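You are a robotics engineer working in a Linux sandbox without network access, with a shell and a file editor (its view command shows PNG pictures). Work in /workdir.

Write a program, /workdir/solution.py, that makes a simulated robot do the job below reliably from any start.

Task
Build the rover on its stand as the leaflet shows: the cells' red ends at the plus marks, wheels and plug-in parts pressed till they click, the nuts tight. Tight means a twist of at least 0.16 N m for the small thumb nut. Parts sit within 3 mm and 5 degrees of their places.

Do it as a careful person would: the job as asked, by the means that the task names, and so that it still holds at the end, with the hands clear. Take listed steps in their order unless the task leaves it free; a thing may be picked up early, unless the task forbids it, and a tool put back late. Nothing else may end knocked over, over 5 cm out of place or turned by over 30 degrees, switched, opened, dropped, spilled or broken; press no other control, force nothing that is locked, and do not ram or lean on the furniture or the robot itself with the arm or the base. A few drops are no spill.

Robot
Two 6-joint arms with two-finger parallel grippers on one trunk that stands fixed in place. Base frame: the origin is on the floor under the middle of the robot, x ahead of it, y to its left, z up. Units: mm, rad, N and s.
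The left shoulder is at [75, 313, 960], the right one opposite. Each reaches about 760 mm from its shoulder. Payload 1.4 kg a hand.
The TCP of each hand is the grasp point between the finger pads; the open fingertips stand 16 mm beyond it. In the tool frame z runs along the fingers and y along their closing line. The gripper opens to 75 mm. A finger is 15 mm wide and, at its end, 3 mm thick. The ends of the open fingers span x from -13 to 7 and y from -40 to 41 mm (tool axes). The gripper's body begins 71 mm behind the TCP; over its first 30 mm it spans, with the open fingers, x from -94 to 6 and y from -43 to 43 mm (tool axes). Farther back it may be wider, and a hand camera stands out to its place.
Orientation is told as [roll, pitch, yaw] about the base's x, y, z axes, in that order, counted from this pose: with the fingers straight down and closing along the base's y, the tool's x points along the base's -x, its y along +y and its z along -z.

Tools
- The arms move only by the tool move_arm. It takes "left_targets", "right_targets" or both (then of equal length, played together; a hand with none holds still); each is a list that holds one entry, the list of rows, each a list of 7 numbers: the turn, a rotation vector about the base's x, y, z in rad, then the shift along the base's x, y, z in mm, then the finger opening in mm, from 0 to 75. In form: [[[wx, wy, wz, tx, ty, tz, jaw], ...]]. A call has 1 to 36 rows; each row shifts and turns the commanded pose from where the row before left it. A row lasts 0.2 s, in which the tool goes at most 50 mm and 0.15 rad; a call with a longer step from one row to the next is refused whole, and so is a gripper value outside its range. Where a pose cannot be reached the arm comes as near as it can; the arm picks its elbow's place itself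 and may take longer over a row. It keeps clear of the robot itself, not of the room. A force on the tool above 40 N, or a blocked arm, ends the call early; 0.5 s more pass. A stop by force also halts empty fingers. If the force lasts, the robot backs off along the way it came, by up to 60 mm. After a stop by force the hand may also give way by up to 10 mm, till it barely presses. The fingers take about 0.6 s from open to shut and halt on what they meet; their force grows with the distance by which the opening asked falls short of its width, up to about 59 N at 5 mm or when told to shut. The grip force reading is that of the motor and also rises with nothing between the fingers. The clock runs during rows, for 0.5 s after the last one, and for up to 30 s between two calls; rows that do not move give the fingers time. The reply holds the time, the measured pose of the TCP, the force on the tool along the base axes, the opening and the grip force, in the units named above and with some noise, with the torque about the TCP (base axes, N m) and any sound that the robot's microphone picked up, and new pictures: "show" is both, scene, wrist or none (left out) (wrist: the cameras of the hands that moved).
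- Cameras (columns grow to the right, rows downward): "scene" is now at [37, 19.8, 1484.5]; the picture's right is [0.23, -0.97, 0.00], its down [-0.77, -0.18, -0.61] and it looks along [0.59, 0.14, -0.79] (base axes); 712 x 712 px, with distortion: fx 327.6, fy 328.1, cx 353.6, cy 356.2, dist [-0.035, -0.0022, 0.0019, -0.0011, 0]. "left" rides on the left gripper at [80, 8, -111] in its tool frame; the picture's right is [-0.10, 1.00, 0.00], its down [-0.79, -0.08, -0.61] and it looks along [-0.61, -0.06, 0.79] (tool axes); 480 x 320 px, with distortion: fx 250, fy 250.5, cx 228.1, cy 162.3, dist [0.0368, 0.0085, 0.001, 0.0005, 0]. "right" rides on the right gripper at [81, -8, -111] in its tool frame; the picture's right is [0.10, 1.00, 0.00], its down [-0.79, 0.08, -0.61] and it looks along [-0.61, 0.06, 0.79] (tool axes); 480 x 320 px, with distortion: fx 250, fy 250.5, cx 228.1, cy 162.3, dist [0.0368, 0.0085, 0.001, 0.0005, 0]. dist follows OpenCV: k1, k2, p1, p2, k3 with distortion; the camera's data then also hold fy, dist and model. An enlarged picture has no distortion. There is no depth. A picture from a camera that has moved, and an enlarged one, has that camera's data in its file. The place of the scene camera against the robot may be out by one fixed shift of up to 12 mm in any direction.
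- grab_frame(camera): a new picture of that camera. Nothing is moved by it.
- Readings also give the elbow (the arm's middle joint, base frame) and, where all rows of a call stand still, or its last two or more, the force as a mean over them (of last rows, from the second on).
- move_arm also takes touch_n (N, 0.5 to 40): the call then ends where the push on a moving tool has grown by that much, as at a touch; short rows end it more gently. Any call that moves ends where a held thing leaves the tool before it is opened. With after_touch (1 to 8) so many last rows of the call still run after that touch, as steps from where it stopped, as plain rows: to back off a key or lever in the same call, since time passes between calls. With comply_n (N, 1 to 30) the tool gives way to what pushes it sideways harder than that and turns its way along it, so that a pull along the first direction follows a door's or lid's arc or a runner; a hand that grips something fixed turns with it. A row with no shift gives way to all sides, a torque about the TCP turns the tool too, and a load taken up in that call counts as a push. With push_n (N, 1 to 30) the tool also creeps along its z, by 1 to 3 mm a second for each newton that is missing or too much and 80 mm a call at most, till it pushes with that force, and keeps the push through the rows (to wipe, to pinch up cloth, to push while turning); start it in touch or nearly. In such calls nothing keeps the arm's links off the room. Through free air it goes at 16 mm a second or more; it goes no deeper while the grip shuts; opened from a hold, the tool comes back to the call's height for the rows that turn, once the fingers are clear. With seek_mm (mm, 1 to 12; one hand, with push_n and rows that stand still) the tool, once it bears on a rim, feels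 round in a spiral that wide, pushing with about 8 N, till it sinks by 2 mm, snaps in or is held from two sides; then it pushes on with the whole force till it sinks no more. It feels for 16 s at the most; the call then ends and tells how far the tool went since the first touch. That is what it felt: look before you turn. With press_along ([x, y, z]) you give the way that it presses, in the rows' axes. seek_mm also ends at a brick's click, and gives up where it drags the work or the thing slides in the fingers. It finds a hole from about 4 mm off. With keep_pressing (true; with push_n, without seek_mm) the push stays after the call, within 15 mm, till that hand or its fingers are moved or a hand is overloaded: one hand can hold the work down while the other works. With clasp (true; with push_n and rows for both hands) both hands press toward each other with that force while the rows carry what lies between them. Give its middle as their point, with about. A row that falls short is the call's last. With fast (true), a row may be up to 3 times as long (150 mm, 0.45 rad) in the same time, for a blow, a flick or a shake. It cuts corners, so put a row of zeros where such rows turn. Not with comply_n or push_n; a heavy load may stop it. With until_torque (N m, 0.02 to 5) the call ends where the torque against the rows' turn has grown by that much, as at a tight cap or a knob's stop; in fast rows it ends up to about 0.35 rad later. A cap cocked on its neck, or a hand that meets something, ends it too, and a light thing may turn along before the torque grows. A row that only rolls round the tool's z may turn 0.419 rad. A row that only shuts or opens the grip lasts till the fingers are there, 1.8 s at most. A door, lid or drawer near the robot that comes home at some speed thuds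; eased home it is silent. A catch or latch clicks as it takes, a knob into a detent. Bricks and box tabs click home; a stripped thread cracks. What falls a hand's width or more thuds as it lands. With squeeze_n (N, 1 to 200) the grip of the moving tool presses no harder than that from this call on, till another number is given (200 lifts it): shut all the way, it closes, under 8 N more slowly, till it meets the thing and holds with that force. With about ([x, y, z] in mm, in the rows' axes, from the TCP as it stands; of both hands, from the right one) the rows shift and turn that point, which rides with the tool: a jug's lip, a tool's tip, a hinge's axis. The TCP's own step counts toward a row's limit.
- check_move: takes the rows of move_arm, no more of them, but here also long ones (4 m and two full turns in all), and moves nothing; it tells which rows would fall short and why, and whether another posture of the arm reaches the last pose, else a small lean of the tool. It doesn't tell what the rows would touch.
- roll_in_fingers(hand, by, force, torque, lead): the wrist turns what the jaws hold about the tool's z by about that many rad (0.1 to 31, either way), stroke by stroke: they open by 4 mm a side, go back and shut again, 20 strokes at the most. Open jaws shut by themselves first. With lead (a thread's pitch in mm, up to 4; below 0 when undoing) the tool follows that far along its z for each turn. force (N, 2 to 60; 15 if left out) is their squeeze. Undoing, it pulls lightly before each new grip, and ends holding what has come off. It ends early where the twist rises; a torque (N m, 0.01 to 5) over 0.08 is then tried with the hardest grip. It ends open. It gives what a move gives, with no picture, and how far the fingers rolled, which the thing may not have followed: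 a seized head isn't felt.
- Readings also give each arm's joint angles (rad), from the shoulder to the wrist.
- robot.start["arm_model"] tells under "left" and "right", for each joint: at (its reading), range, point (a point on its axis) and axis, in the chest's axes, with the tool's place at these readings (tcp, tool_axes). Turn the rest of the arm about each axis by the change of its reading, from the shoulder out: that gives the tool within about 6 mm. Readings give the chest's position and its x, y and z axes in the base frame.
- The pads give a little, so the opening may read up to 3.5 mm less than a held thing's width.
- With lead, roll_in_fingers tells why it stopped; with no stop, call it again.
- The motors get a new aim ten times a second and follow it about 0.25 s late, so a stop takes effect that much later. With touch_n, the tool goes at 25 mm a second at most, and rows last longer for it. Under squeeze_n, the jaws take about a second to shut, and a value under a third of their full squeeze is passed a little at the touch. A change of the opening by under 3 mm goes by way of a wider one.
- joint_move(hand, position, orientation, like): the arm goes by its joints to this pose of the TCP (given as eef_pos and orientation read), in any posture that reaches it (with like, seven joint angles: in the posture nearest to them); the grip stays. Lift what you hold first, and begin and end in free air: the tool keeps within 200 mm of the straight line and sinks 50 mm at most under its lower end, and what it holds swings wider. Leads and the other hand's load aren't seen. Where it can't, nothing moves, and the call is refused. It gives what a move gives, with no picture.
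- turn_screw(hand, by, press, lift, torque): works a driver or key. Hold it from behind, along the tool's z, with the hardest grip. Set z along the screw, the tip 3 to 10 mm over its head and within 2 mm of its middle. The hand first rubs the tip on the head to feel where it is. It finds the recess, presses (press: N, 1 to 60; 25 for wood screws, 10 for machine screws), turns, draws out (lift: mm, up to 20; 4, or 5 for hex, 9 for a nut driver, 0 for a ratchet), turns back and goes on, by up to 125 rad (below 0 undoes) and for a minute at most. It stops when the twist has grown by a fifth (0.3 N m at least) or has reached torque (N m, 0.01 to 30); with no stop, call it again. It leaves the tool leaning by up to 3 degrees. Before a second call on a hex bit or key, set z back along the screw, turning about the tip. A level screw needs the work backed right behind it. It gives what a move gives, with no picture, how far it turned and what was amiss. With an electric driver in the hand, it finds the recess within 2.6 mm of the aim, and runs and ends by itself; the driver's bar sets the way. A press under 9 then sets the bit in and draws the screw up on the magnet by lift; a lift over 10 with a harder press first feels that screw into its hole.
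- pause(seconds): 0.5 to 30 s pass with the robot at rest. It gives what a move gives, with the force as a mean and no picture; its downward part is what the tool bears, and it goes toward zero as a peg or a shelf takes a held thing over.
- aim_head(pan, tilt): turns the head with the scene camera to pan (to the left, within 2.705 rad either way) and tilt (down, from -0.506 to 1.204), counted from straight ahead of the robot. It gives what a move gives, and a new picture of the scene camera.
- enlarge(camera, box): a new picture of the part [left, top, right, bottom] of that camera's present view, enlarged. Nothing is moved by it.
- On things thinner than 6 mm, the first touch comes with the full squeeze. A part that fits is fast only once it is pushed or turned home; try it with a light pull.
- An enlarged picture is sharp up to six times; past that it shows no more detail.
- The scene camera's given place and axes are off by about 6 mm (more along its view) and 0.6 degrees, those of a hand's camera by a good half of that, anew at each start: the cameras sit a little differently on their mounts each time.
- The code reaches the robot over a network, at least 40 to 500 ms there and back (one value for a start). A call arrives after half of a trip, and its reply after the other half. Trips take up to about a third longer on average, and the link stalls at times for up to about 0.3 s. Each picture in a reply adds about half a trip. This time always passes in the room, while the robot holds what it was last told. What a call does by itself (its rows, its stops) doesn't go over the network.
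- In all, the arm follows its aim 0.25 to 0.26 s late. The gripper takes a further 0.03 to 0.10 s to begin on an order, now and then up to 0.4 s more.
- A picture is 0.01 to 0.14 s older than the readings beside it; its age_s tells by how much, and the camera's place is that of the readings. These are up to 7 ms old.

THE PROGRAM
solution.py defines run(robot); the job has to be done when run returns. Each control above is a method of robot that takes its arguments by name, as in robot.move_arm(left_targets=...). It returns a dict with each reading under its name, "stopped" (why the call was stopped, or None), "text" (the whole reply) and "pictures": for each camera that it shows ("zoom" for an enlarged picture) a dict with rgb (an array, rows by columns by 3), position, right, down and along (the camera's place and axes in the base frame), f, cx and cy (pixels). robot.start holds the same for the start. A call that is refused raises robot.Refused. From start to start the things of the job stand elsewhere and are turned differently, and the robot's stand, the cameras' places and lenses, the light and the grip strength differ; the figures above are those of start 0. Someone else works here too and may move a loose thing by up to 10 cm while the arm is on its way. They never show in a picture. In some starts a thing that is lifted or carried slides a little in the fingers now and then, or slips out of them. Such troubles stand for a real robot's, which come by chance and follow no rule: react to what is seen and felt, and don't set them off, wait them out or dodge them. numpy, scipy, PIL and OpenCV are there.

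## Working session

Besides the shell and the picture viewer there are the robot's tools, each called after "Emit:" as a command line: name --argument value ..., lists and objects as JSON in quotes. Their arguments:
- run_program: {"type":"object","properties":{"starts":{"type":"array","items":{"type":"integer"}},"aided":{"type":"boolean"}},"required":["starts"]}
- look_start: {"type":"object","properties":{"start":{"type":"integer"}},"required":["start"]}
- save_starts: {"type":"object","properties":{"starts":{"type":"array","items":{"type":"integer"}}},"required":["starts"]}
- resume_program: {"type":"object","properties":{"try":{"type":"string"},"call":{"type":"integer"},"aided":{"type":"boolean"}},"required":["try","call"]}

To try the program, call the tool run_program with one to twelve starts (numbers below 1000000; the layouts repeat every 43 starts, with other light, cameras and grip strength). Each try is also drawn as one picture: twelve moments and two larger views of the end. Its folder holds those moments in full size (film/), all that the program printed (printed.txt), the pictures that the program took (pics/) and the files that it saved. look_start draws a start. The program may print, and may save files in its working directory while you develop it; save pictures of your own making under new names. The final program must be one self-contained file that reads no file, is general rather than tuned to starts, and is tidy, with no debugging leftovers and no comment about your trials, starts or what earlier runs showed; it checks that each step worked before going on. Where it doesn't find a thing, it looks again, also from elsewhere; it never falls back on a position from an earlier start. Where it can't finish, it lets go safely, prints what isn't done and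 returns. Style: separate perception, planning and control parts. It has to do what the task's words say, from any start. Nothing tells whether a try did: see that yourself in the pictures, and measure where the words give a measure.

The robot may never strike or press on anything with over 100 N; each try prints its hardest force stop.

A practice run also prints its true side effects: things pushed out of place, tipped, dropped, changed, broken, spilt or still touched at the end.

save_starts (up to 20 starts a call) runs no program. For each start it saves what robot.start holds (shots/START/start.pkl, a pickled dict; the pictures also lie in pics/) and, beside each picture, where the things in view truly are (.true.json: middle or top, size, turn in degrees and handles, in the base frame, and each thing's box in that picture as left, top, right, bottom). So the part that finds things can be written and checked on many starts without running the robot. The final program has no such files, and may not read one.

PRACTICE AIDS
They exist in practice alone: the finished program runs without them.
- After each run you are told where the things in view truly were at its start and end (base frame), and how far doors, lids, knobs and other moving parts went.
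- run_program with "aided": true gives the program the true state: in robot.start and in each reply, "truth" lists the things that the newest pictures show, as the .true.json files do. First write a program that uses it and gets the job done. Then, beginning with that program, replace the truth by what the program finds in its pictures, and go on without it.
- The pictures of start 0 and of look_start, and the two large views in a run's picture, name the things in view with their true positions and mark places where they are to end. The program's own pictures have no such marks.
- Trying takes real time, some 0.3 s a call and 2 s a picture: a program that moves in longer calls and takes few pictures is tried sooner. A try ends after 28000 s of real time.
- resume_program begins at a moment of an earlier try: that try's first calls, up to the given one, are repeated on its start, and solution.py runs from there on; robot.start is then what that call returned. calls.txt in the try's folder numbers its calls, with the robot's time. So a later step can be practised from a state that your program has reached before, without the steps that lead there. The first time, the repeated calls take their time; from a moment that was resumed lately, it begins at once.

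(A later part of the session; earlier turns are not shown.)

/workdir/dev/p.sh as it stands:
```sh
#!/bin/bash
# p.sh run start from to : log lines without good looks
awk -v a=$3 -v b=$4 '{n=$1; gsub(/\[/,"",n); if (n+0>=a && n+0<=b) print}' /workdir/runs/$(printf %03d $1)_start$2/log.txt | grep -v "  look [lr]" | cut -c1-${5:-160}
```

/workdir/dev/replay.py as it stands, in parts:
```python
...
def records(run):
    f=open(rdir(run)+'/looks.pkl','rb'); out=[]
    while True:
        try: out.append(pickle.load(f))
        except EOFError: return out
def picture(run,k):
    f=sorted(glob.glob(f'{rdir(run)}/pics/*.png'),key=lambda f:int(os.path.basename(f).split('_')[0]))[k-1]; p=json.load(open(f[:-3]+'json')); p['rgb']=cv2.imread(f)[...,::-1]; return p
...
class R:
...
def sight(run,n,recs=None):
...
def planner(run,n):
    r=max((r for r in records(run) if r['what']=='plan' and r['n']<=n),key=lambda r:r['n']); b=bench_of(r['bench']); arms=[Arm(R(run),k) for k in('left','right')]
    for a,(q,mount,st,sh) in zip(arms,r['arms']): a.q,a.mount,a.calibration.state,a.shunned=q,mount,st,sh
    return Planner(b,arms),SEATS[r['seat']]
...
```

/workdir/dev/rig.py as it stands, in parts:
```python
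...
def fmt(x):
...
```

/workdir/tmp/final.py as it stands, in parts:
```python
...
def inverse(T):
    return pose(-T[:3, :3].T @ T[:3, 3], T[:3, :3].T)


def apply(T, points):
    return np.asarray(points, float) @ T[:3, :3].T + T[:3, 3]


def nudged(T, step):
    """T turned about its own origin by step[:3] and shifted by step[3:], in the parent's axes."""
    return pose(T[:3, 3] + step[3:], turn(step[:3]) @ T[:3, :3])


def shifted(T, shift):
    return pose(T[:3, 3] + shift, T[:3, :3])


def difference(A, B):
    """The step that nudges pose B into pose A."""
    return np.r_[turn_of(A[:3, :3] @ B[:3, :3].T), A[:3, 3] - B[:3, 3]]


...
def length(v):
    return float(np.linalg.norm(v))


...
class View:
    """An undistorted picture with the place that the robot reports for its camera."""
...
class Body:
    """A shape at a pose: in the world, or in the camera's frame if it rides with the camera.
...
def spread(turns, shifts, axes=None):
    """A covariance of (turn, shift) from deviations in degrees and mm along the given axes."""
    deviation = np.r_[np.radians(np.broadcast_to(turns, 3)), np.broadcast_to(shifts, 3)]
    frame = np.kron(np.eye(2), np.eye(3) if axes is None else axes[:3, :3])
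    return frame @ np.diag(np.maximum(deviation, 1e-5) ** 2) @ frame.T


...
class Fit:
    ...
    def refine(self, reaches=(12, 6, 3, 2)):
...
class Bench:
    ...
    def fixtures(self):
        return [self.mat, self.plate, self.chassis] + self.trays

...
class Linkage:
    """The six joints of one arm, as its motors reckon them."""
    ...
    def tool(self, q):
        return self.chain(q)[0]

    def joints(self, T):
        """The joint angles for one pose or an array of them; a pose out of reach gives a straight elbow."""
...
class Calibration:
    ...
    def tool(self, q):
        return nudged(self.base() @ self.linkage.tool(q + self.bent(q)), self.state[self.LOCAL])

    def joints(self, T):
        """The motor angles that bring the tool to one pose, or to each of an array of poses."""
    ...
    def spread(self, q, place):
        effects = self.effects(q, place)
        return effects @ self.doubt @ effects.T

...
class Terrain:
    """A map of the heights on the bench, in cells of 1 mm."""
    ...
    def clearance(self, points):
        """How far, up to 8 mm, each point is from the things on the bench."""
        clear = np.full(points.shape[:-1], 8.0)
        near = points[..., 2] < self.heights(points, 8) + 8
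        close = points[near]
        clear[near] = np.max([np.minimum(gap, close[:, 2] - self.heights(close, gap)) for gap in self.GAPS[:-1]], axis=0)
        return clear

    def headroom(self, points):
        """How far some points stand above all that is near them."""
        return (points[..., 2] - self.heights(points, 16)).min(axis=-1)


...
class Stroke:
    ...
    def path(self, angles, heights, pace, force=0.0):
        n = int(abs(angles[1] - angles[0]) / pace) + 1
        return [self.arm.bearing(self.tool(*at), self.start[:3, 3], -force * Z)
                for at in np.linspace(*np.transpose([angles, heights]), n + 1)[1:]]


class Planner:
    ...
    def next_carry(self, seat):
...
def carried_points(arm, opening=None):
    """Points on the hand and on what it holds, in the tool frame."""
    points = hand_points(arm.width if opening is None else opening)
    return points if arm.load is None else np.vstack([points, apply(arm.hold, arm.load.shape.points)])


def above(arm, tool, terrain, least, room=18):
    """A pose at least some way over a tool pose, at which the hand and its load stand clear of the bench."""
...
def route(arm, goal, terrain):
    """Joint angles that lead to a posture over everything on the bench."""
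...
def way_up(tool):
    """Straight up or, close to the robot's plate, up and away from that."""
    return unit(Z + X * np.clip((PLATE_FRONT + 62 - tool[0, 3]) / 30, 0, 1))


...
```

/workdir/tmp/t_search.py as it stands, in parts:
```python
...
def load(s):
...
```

View /workdir/tmp/ov.png

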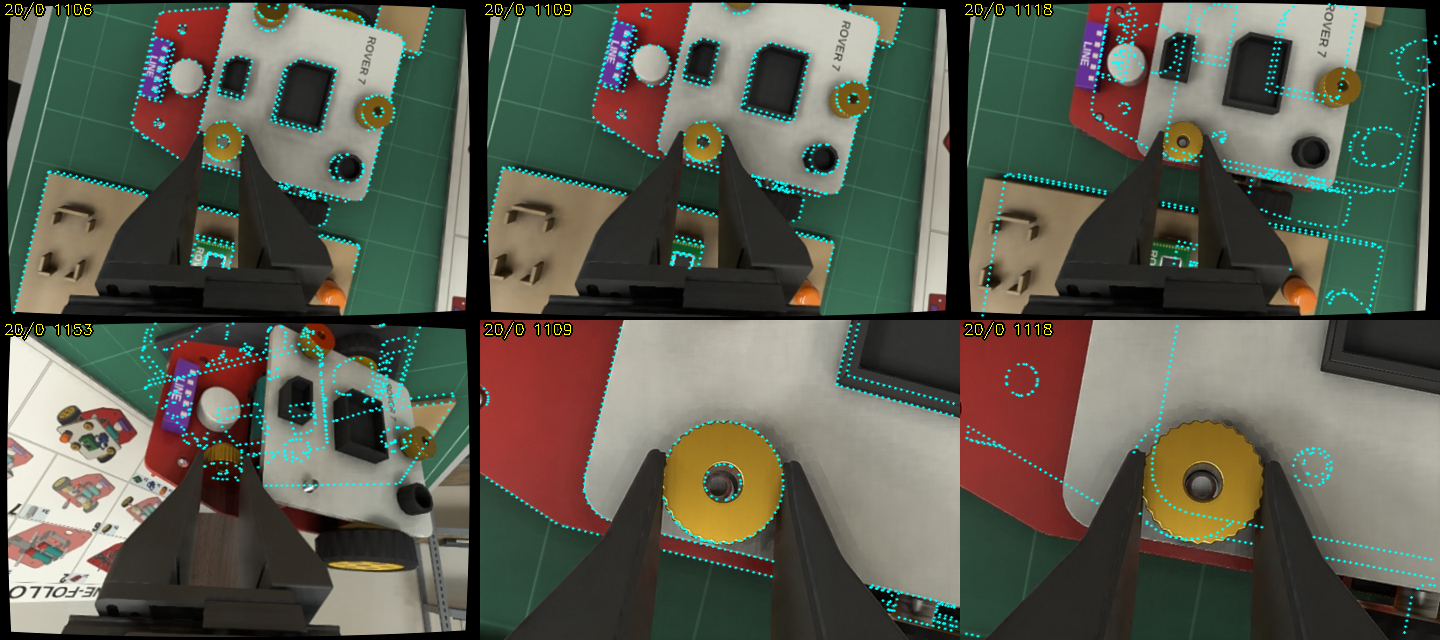

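```bash
cd /workdir; python3 - <<'E'
import sys; sys.path[:0]=['dev','src']
from replay import *
run='20/0'; recs=records(run); L=Linkage(R(run).start,'right')
for r in recs:
    if r['what']=='look' and 1090<r['n']<1145:
        ps=[picture(run,k) for k in (r['pic']-1,r['pic'])]
        rep=View(ps[0]).reported
        print(r['n'],[np.round(p['position'],1) for p in ps],[p.get('age_s') for p in ps],'believed-reported',fmt(difference(r['camera'],rep)),'guess',fmt(difference(r['guess'],rep)))
E
grep -n "1116\|1115\|1119\|1120" runs/020_start0/log.txt | head; head -c 600 runs/020_start0/printed.txt; python3 - <<'E'
import sys; sys.path[:0]=['/workdir/dev','/workdir/src']
from replay import *
print(Linkage(R('20/0').start,'right').ranges)
E
```

```text
1092 [array([ 470.5, -171.6,  955.9]), array([ 470.4, -171.5,  956. ])] [0.029, 0.018] believed-reported <-4.2 5.6 -0.4 | 23.7 -20.6 -9.7> guess <-3.8 6.1 -0.2 | 24.1 -15.9 -10.8>
1095 [array([ 474.5, -166.4,  934.4]), array([ 474.5, -166.3,  934.3])] [0.039, 0.029] believed-reported <-4.3 5.6 -0.4 | 23.1 -21.4 -9.6> guess <-4.3 5.6 -0.4 | 22.8 -19.8 -10.1>
1101 [array([ 472.5, -164.9,  921.5]), array([ 472.5, -164.9,  921.5])] [0.046, 0.035] believed-reported <-4.3 5.6 -0.4 | 23.2 -21.1 -10.3> guess <-4.4 5.5 -0.3 | 23.4 -21.2 -9.5>
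1106 [array([ 522.3,   19.1, 1005.7]), array([ 522.7,   18.4, 1005.4])] [0.032, 0.045] believed-reported <-3.9 6.7 -0.3 | 18.9 -11.2 -11.8> guess <-3.4 6.9 -0.3 | 26.4 -11.8 -11.4>
1109 [array([532.2,  13.7, 992.7]), array([532.4,  13.9, 992.4])] [0.018, 0.041] believed-reported <-3.7 6.7 -0.3 | 15.1 -10.9 -10.6> guess <-3.6 6.8 -0.4 | 19.7 -12.4 -11.8>
1118 [array([523.8,  14.7, 964. ]), array([525.4,  14. , 961.2])] [0.048, 0.048] believed-reported <-3.5 6.6 -0.1 | 18.1 -12.2 -10.7> guess <-3.5 6.6 -0.1 | 18.1 -12.2 -10.7>
1139 [array([473.8, -45.6, 871.5]), array([474.2, -45.5, 871.7])] [0.043, 0.033] believed-reported <-3.6 5.7 -0.3 | 10.5 -22.6 -4.5> guess <-3.6 6.4 -0.3 | 9.3 -23.0 -5.7>
1142 [array([468.6, -44. , 851. ]), array([468.5, -44. , 851. ])] [0.022, 0.045] believed-reported <-3.5 5.6 -0.4 | 10.3 -22.5 -3.8> guess <-3.5 5.6 -0.4 | 10.3 -22.4 -4.4>
725:1115 felt <-0.1 -0.4 -0.2 | 1.7 1.2 4.0>
failed right nut
[[-2.58  3.02]
 [-1.54  2.06]
 [ 0.03  3.05]
 [-1.54  1.54]
 [ 0.03  3.11]
 [-2.06  2.06]]
```

```bash
cd /workdir; python3 - <<'E'
import sys,re; sys.path[:0]=['dev','src']
from replay import *
for d in sorted(glob.glob('runs/020_start*')):
    run=f"{int(d[5:8])}/{d.split('start')[1]}"; recs=[r for r in records(run) if r['what']=='look']
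    for a,r in zip(recs,recs[1:]):
        e=difference(r['camera'],r['guess'])
        if r['n']>30 and r['ok'] and (length(e[3:])>7 or length(e[:3])>0.03):
            print(run,r['n'],r['arm'][0],fmt(e),r['q'].round(2),'moved',int(length((r['camera']-a['camera'])[:3,3])),'held' if r['hold'] is not None else '')
E
```

```text
20/0 1106 r <-0.4 -0.1 0.0 | -7.5 0.7 -0.5> [0.37 1.16 0.74 0.97 0.92 1.82] moved 215 held
20/1 32 l <0.4 0.3 -0.2 | -2.8 -2.7 -7.5> [ 0.79  0.81  1.28  0.99  1.83 -1.85] moved 326 
20/10 62 l <-1.1 2.2 -0.1 | 7.2 -0.9 -11.2> [ 0.67  1.08  0.87  0.83  1.49 -0.77] moved 5 held
20/10 229 l <0.9 -0.7 1.1 | 0.8 -10.9 -6.0> [0.81 0.76 1.34 0.67 2.03 1.06] moved 297 held
20/10 512 r <0.3 -1.1 0.5 | -1.5 -9.2 -6.6> [0.59 0.88 1.1  1.02 1.65 0.83] moved 201 held
20/10 578 r <-0.1 -0.3 -0.4 | 2.6 -7.2 -3.5> [0.3  1.13 0.74 1.17 1.3  1.77] moved 184 held
20/11 631 r <-0.3 0.6 -0.2 | -5.5 -2.2 -4.3> [ 0.6   1.12  0.88  1.15  1.37 -0.99] moved 60 held
20/11 641 r <2.0 -2.7 0.1 | 5.1 3.7 9.5> [ 0.62  1.25  0.4   1.5   1.36 -0.98] moved 68 
20/11 653 r <-1.3 1.6 -0.2 | -11.1 -8.1 -7.9> [ 0.64  1.19  0.53  1.36  1.32 -0.99] moved 24 
20/2 95 r <-0.7 -0.0 0.2 | -3.5 -1.4 -6.4> [ 0.88  0.96  1.07  0.88  1.41 -0.65] moved 78 
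20/8 541 r <0.5 -1.3 -0.0 | 3.6 -1.6 6.5> [0.17 0.97 1.11 0.86 1.24 1.97] moved 10 held
```

```bash
cd /workdir; grep -n "beacon" runs/020_start13/log.txt | head -20 | cut -c1-170; python3 - <<'E'
import sys; sys.path[:0]=['dev','src']
from replay import *
recs=records('20/13')
r=[r for r in recs if r['what']=='plan'][0]
for p in r['bench']['parts']: print(p[0],p[1][:3,3].round(),round(p[1][2,2],2),p[2:])
print(r['bench']['chassis'][:3,3],[t[1][:3,3] for t in r['bench']['trays']])
E
ls shots/13 2>/dev/null; python3 - <<'E'
import json,glob
for f in glob.glob('/workdir/shots/13/**/*scene*.true.json',recursive=True):
    d=json.load(open(f)); d=d if isinstance(d,list) else list(d.values())[0]
    for t in d:
        if 'beacon' in str(t) : print(t)
E
```

```text
612:959 carry beacon right cost 0.8 w21 +12 +14 (37, 0, 86, 0.16) (37, 0, 86, 0.14) from [ 631. -200.  754.]
614:965 locate beacon <0.2 -0.3 -0.0 | -0.3 -0.2 0.1> True [0.39 0.41] 86
615:965 !! beacon: the beacon is not where it was
616:974 found beacon [630.9 -199.6 768.2] 1.00 True 1.59
617:974 carry beacon right cost 1.0 w21 +12 +14 (29, 0, 81, 0.15) (29, 0, 81, 0.13) from [ 631. -200.  754.]
619:979 locate beacon <-0.3 -0.2 0.0 | -0.3 0.5 -0.0> True [0.31 0.33] 87
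620:979 !! beacon: the beacon is not where it was
621:988 found beacon [631.0 -199.7 768.2] 1.00 True 1.56
622:988 carry beacon right cost 1.9 w21 +12 +14 (22, 0, 74, 0.09) (22, 0, 74, 0.11) from [ 631. -200.  754.]
624:993 locate beacon <-0.1 -0.5 20.9 | -0.1 0.8 0.2> True [0.39 0.44 0.46] 139
625:993 !! beacon: the beacon is not where it was
630:1011 found beacon [454.1 -444.8 758.2] 1.00 True 0.85
631:1011 carry beacon right cost 0.9 w21 +12 +14 (22, 0, 74, 0.29) (22, 0, 74, 0.11) from [ 454. -445.  744.]
633:1017 locate beacon <-0.5 0.1 179.5 | 39.7 3.1 -0.0> True [0.00 0.20] 125
634:1017 !! beacon: the beacon is not where it was
636:1028 found beacon [429.7 -563.9 758.2] 1.00 True 0.84
637:1028 carry beacon right cost 2.8 w21 +8 +14 (37, 0, 86, 0.14) (37, 0, 86, 0.14) from [ 430. -564.  744.]
639:1034 locate beacon <0.0 -0.1 -0.0 | -1.8 0.5 0.0> True [0.19 0.14] 96
640:1034 !! beacon: the beacon is not where it was
642:1046 found beacon [428.2 -565.7 758.2] 1.00 True 0.83
cell [400. 215. 763.] 1.0 (None, True, False)
cell [455. 215. 763.] 1.0 (None, True, False)
line sensor [463.  90. 754.] 1.0 (None, True, False)
motor [533. 127. 766.] 1.0 (None, True, False)
wheel [537. 225. 782.] 1.0 (None, True, False)
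nut [ 472. -321.  760.] 1.0 (None, True, False)
nut [ 468. -261.  760.] 1.0 (None, True, False)
nut [ 464. -202.  760.] 1.0 (None, True, False)
control module [ 521. -208.  754.] 1.0 (None, True, False)
distance sensor [ 579. -203.  754.] 1.0 (None, True, False)
beacon [ 631. -200.  754.] 1.0 (None, True, False)
deck [ 565. -328.  766.] 1.0 (None, True, False)
motor [ 397. -253.  766.] 1.0 (None, True, False)
wheel [ 421. -360.  782.] 1.0 (None, True, False)
caster [319. 202. 744.] 1.0 (None, True, True)
spacer [700. 205. 758.] 1.0 (None, True, True)
spacer [518. 192. 768.] 1.0 (None, True, True)
spacer [618. 215. 768.] 1.0 (None, True, True)
[526.72 -66.64 779.09] [array([618.25,  94.88, 753.69]), array([ 467.79, -261.48,  753.69])]
pics
start.pklTraceback (most recent call last):
  File "<stdin>", line 4, in <module>
TypeError: 'float' object is not iterable
```

```bash
cd /workdir; for s in 7 13; do echo start $s; grep -n "spacer" runs/020_start$s/log.txt | grep "carry\|===\|!!" | cut -d: -f2- | cut -c1-140; done
```

```text
start 7
331 carry rear spacer left cost 3.8 w12 +12 +14 (37, 0, 14, 0.24) (37, 0, 14, 0.26) from [617. 243. 769.]
359 !! The spacer has not gone in.
373 !! The spacer has not gone in.
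387 !! The spacer has not gone in.
409 !! The spacer has not gone in.
420 carry rear spacer right cost 3.7 w12 +12 +14 (37, 0, 15, 0.25) (37, 0, 15, 0.31) from [392. 207. 769.]
446 !! The spacer has not gone in.
460 !! The spacer has not gone in.
480 === rear spacer OK t 913 cpu 153 real 1778
480 carry left spacer left cost 0.5 w12 +12 +8 (22, 0, 74, 0.17) (22, 0, 74, 0.26) from [604. 152. 769.]
512 === left spacer OK t 976 cpu 161 real 1910
512 carry right spacer left cost 0.8 w12 +12 +6 (37, 0, 86, 0.19) (37, 0, 86, 0.16) from [623. 282. 769.]
547 === right spacer OK t 1048 cpu 168 real 2059
start 13
407 carry rear spacer left cost 5.2 w12 +12 +8 (45, 0, 6, 0.21) (44, 0, 7, 0.28) from [700. 205. 758.]
436 !! The spacer has not gone in.
452 !! The spacer has not gone in.
466 !! The spacer has not gone in.
482 !! The spacer has not gone in.
493 carry rear spacer right cost 5.6 w12 +12 +8 (45, 0, 6, 0.15) (44, 0, 7, 0.31) from [518. 192. 768.]
527 === rear spacer OK t 792 cpu 168 real 1754
527 carry left spacer left cost 0.3 w12 +12 +8 (22, 0, 74, 0.29) (22, 0, 74, 0.19) from [396. 313. 758.]
560 === left spacer OK t 832 cpu 175 real 1851
560 carry right spacer left cost 3.8 w12 +12 +8 (37, 0, 14, 0.25) (37, 0, 14, 0.29) from [618. 215. 768.]
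588 !! The spacer has not gone in.
598 !! The spacer has not gone in.
612 !! The spacer has not gone in.
629 === right spacer OK t 930 cpu 193 real 2135
```

```bash
cd /workdir; dev/p.sh 20 7 331 480 | grep "ready\|probe\|felt\|shut\|grasped\|!!\|seen\|slid" | cut -c1-130 | head -50; python3 dev/replay.py 20/13 zoom 965 979 plain 965 plain 20/7 352 366 plain 352 20/13 plain 430 582 plain 582
```

```text
344 shut 12.40 12 <-0.2 -0.3 -0.2 | 1.3 -1.1 -0.3> <-0.3 -0.3 -0.1 | 0.4 -0.5 0.6>
346 grasped <0.4 -0.6 0.0 | 0.7 -0.4 -0.7> 0.96 185
357 ready <-0.1 -0.1 -0.0 | 1.8 -0.1 2.5>
358 probe 0.81 <-0.5 -0.7 0.1 | 2.9 -1.3 39.5> 39.50
359 felt <-0.6 -0.7 0.2 | 3.7 -0.5 40.4>
359 !! The spacer has not gone in.
371 ready <0.1 0.1 -0.0 | -0.5 0.1 -0.6>
372 probe 0.80 <-0.3 -0.5 0.1 | 1.9 -1.5 39.3> 39.50
373 felt <-0.5 -0.9 0.1 | 2.6 -1.6 40.1>
373 !! The spacer has not gone in.
385 ready <0.2 0.2 0.1 | -0.7 0.5 -0.8>
386 probe 0.80 <-0.3 -0.4 -0.0 | 1.7 -0.7 38.7> 39.50
387 felt <-0.2 -0.5 0.1 | 2.3 -0.8 39.3>
387 !! The spacer has not gone in.
398 ready <0.1 0.1 0.1 | 0.4 0.2 -1.1>
399 probe 0.80 <-0.4 -0.3 0.0 | 1.8 -0.4 39.3> 39.50
400 felt <-0.8 -1.0 -0.1 | 4.0 -2.5 33.8>
403 seen <-1.0 -1.2 -0.3 | 4.0 -4.9 1.9>
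404 felt <-0.9 -0.9 -0.0 | 5.4 -2.7 0.7>
407 seen <-1.2 -1.0 -0.1 | 4.2 -4.7 1.3>
409 !! The spacer has not gone in.
433 shut 11.60 12 <0.2 -0.1 0.1 | 0.0 0.7 0.7> <-0.1 0.1 -0.0 | -0.8 0.1 0.1>
435 grasped <-1.6 0.3 -0.0 | -0.2 -0.8 0.2> 0.71 226
442 ready <0.0 -0.1 0.1 | -0.2 -0.2 1.4>
443 probe 0.83 <0.2 -0.3 0.0 | 0.1 0.1 37.9> 39.50
444 felt <0.2 0.4 0.5 | -1.3 1.3 35.8>
446 !! The spacer has not gone in.
458 ready <-0.0 0.2 -0.2 | 0.1 -1.3 1.1>
459 probe 0.83 <0.2 -0.3 0.1 | 0.1 1.0 39.3> 39.50
460 felt <0.0 -0.2 0.3 | 1.1 1.8 39.5>
460 !! The spacer has not gone in.
472 ready <0.1 -0.0 -0.0 | 1.2 -0.4 2.0>
473 probe 0.84 <0.0 0.2 0.0 | -1.1 1.0 34.8> 39.50
476 seen <0.1 0.0 0.1 | -1.1 1.6 0.4>
```

View /workdir/tmp/ov.png

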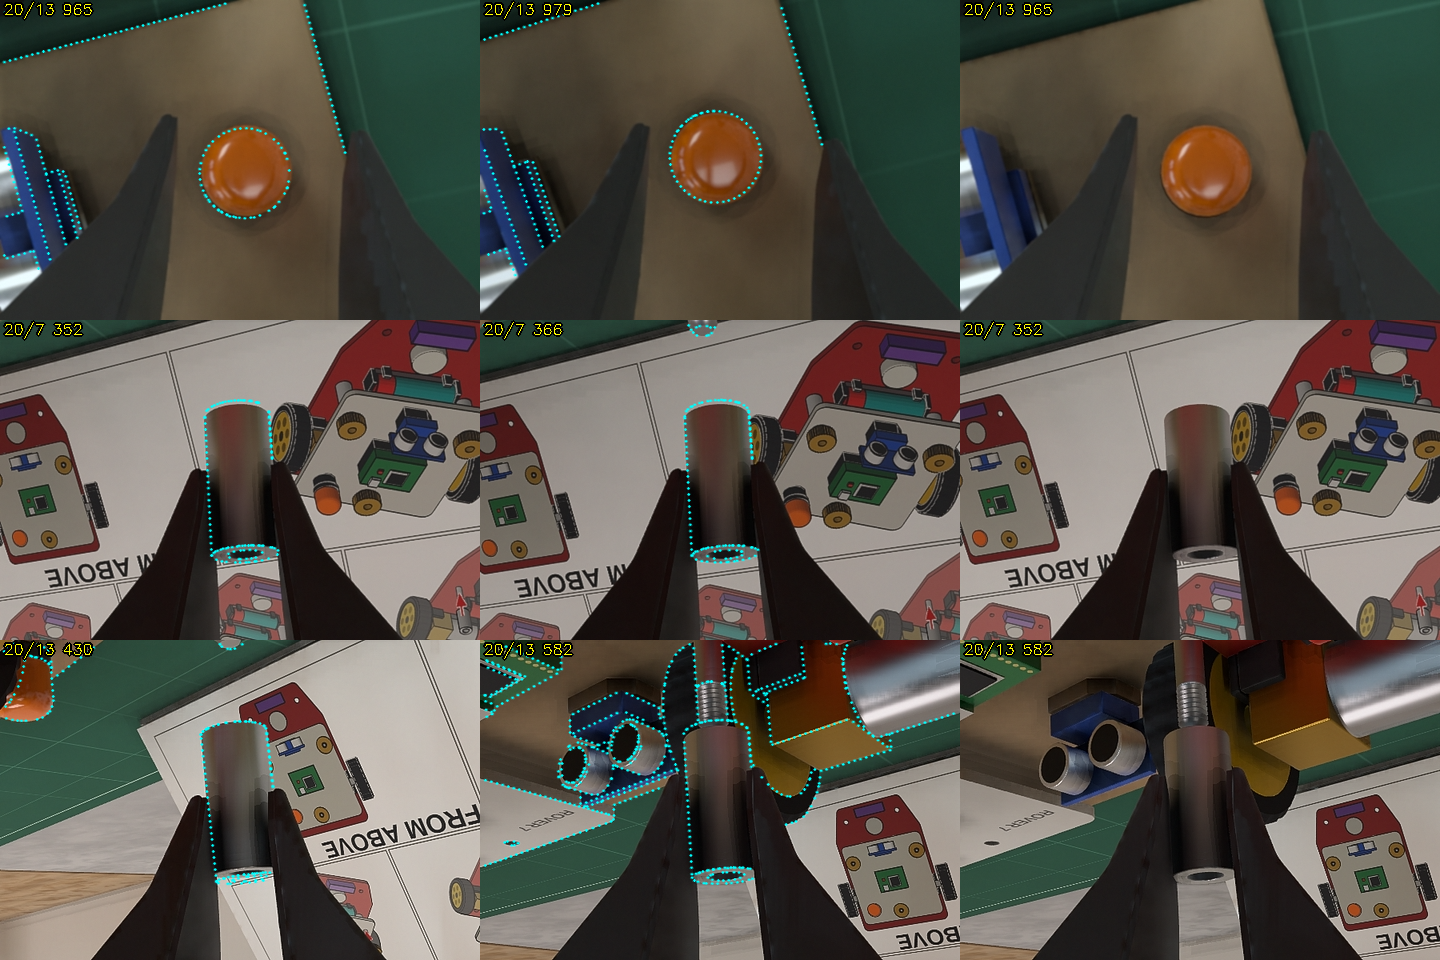

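```bash
cd /workdir; python3 - <<'E'
import sys; sys.path[:0]=['dev','src']
from replay import *
run='20/0'; recs=records(run); s=sight(run,1118,recs); b=s.bench; r=s.rec
g=nudged(r['guess'],np.r_[np.radians([1.4,-4.1,-0.1]),8.9,3,21.2])
for v in s.views:
    bodies=[Body(x.shape,x.pose,weight=x.weight) for x in b.fixtures()]+s.hand+[Body(p.shape,p.pose,weight=0.5*(p is not s.part)) for p in b.parts]
    f=Fit([v],g,spread(0.3,5),bodies).refine((12,6,3,2)); print(fmt(difference(f.camera,g)),f.eye.support,f.eye.count, v.reported[:3,3])
E
grep -n "slipped" runs/020_start{4,0,3,5,1}/log.txt | cut -c1-150; dev/p.sh 20 4 76 100 | cut -c1-140;  dev/p.sh 20 0 305 335 | cut -c1-140
```

```text
<-0.0 0.0 0.0 | -0.1 -0.0 -0.0> 0.8189415041782729 716 [523.8  14.7 964. ]
<0.1 0.1 -0.2 | -0.3 -0.2 -0.0> 0.7632398753894081 319 [525.4  14.  961.2]
runs/020_start4/log.txt:53:77 !! front cell: the cell has slipped
runs/020_start0/log.txt:211:327 !! left motor: the motor has slipped
   [77 move_arm ] heard: thud, thud | stopped in row 8 (left hand): the held thing left the tool
77 !! front cell: the cell has slipped
87 found cell [329.7 234.6 751.5] 0.99 False 1.43
87 !! front cell: no hand can get at the cell or its place
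87 !! front cell: no hand can get at the cell or its place
87 !! front cell: no hand can get at the cell or its place
87 !! front cell: no hand can get at the cell or its place
87 !! front cell: no hand can get at the cell or its place
87 !! front cell: no hand can get at the cell or its place
87 !! front cell: no hand can get at the cell or its place
87 !! front cell: no hand can get at the cell or its place
87 !! front cell: no hand can get at the cell or its place
87 !! front cell: no hand can get at the cell or its place
87 !! front cell: no hand can get at the cell or its place
87 !! front cell: no hand can get at the cell or its place
87 !! front cell: no hand can get at the cell or its place
87 === front cell FAILED t 169 cpu 68 real 398
87 === end t 169 cpu 68 real 398
305   slid? <-0.1 -0.1 -0.7 | -0.9 -0.5 -0.3> 0.60 <0.4 -2.0 -0.9 | -0.9 -0.4 -1.1> 0.68
305 hold <-1.6 -1.3 0.9 | 0.4 -1.1 0.9> 0.68 280
312 left <0.7 0.5 2.1 | 1.6 -0.2 0.0> 0.85 262
312 carry left motor left cost 5.9 w25 +8 +8 (25, 24, 42, 0.32) (25, 24, 42, 0.25) from [420. 467. 762.]
317 locate motor <0.5 0.8 2.8 | 2.1 -0.6 -0.5> True [0.83] 249
320 locate motor <-0.4 -0.1 0.3 | -0.1 -0.2 -0.2> True [0.92] 273
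322 down <-0.2 0.1 0.1 | -1.4 -0.0 -0.0>
323 shut 24.30 25 <-0.2 0.0 0.1 | 0.2 0.1 0.6> <0.1 -0.1 0.0 | 1.6 0.1 0.6>
325   look FAILED l <0.1 0.1 -0.3 | 0.5 0.1 1.1> 0.40 125
325 grasped <-0.2 -0.3 -0.3 | -0.6 0.4 -0.1> 0.92 273
   [327 move_arm ] stopped in row 8 (left hand): the held thing left the tool
327 !! left motor: the motor has slipped
```

```bash
cd /workdir; dev/p.sh 20 4 58 77 | cut -c1-140; cat > tmp/t_route2.py <<'E'
import sys; sys.path[:0]=['dev','src']
from replay import *
run=sys.argv[1]; n=int(sys.argv[2]); recs=records(run)
p,seat=planner(run,n); c=p.next_carry(seat); arm=c.arm; print(fmt(c))
s=sight(run,n,recs); r=s.rec; bench=s.bench; part=s.part
T=r['camera']@inverse(r['mount']); arm.load=part; arm.hold=inverse(T)@s.fits[-1]['pose']; arm.width=r['width']; arm.jaw=0
t=Terrain(bench,[part]); arm.q=arm.calibration.joints(above(arm,shifted(T,20*way_up(T)),t,0))
goal=arm.calibration.joints(above(arm,c.tool(part.kind.depth+6),t,5))
path=[arm.q]+route(arm,goal,t); pts=carried_points(arm)
for q0,q1 in zip(path,path[1:]):
    print(arm.calibration.tool(q0)[:3,3].round(),[int(t.headroom(apply(arm.calibration.tool(q),pts))) for q in np.linspace(q0,q1,4)[:-1]],[int(t.clearance(apply(arm.calibration.tool(q),pts)).min()) for q in np.linspace(q0,q1,7)[:-1]])
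E
python3 tmp/t_route2.py 20/4 75;  python3 tmp/t_route2.py 20/0 325
```

```text
61 left <-0.7 -0.0 -0.0 | -0.1 -1.7 0.6> 0.79 187
61 === rear cell OK t 138 cpu 40 real 296
61 carry front cell left cost 0.9 w18 +12 +8 (14, 0, 37, 0.3) (17, 9, 37, 0.29) from [338. 228. 762.]
66 locate cell <-0.4 -0.0 0.0 | -0.4 0.1 -0.4> True [0.69] 244
69 locate cell <-0.3 -0.0 0.1 | -0.2 -0.3 -0.5> True [0.65] 249
71 down <0.1 0.2 -0.1 | -1.7 0.1 -1.6>
73 shut 17.00 18 <-0.2 0.0 0.1 | 0.1 -0.5 1.0> <-0.1 -0.1 -0.0 | -0.2 -1.1 0.9>
75 grasped <0.1 0.0 -0.1 | 0.0 -0.4 -0.2> 0.64 225
   [77 move_arm ] heard: thud, thud | stopped in row 8 (left hand): the held thing left the tool
77 !! front cell: the cell has slipped
left cost 0.9 w18 +12 +8 (14, 0, 37, 0.3) (17, 9, 37, 0.29) from [338. 228. 762.]
[338. 231. 802.] [20, 25, 30] [8, 8, 8, 8, 8, 8]
[346. 229. 817.] [34, 39, 44] [8, 8, 8, 8, 8, 8]
[353. 228. 831.] [49, 51, 54] [8, 8, 8, 8, 8, 8]
[373. 211. 839.] [57, 65, 67] [8, 8, 8, 8, 8, 8]
[391. 192. 847.] [64, 67, 69] [8, 8, 8, 8, 8, 8]
[407. 172. 854.] [72, 74, 77] [8, 8, 8, 8, 8, 8]
[421. 151. 861.] [80, 82, 86] [8, 8, 8, 8, 8, 8]
[433. 128. 868.] [75, 73, 72] [8, 8, 8, 8, 8, 8]
[444. 105. 874.] [73, 75, 77] [8, 8, 8, 8, 8, 8]
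[451.  81. 880.] [79, 81, 83] [8, 8, 8, 8, 8, 8]
[457.  56. 886.] [85, 87, 51] [8, 8, 8, 8, 8, 8]
[460.  31. 892.] [52, 54, 55] [8, 8, 8, 8, 8, 8]
[461.   6. 897.] [57, 59, 61] [8, 8, 8, 8, 8, 8]
[460. -18. 902.] [65, 61, 63] [8, 8, 8, 8, 8, 8]
[456. -43. 906.] [64, 65, 66] [8, 8, 8, 8, 8, 8]
[450. -67. 910.] [72, 63, 54] [8, 8, 8, 8, 8, 8]
[448. -65. 883.] [44, 35, 27] [8, 8, 8, 8, 8, 8]
left cost 5.9 w25 +8 +8 (25, 24, 42, 0.32) (25, 24, 42, 0.25) from [420. 467. 762.]
[440. 443. 794.] [19, 25, 31] [8, 8, 8, 8, 8, 8]
[445. 445. 814.] [38, 44, 51] [8, 8, 8, 8, 8, 8]
[449. 446. 834.] [57, 63, 70] [8, 8, 8, 8, 8, 8]
[452. 446. 854.] [76, 79, 82] [8, 8, 8, 8, 8, 8]
[481. 425. 863.] [80, 83, 82] [8, 8, 8, 8, 8, 8]
[508. 401. 871.] [85, 86, 64] [8, 8, 8, 8, 8, 8]
[532. 373. 880.] [46, 45, 47] [8, 8, 8, 8, 8, 8]
[553. 343. 888.] [49, 51, 53] [8, 8, 8, 8, 8, 8]
[571. 312. 897.] [56, 58, 62] [8, 8, 8, 8, 8, 8]
[586. 278. 905.] [73, 117, 116] [8, 8, 8, 8, 8, 8]
[597. 243. 913.] [117, 120, 122] [8, 8, 8, 8, 8, 8]
[605. 206. 921.] [125, 128, 128] [8, 8, 8, 8, 8, 8]
[609. 169. 928.] [112, 112, 114] [8, 8, 8, 8, 8, 8]
[609. 132. 936.] [113, 116, 117] [8, 8, 8, 8, 8, 8]
[606.  95. 943.] [97, 87, 77] [8, 8, 8, 8, 8, 8]
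[606.  95. 914.] [69, 59, 49] [8, 8, 8, 8, 8, 8]
[604.  96. 885.] [40, 33, 25] [8, 8, 8, 8, 8, 8]
```

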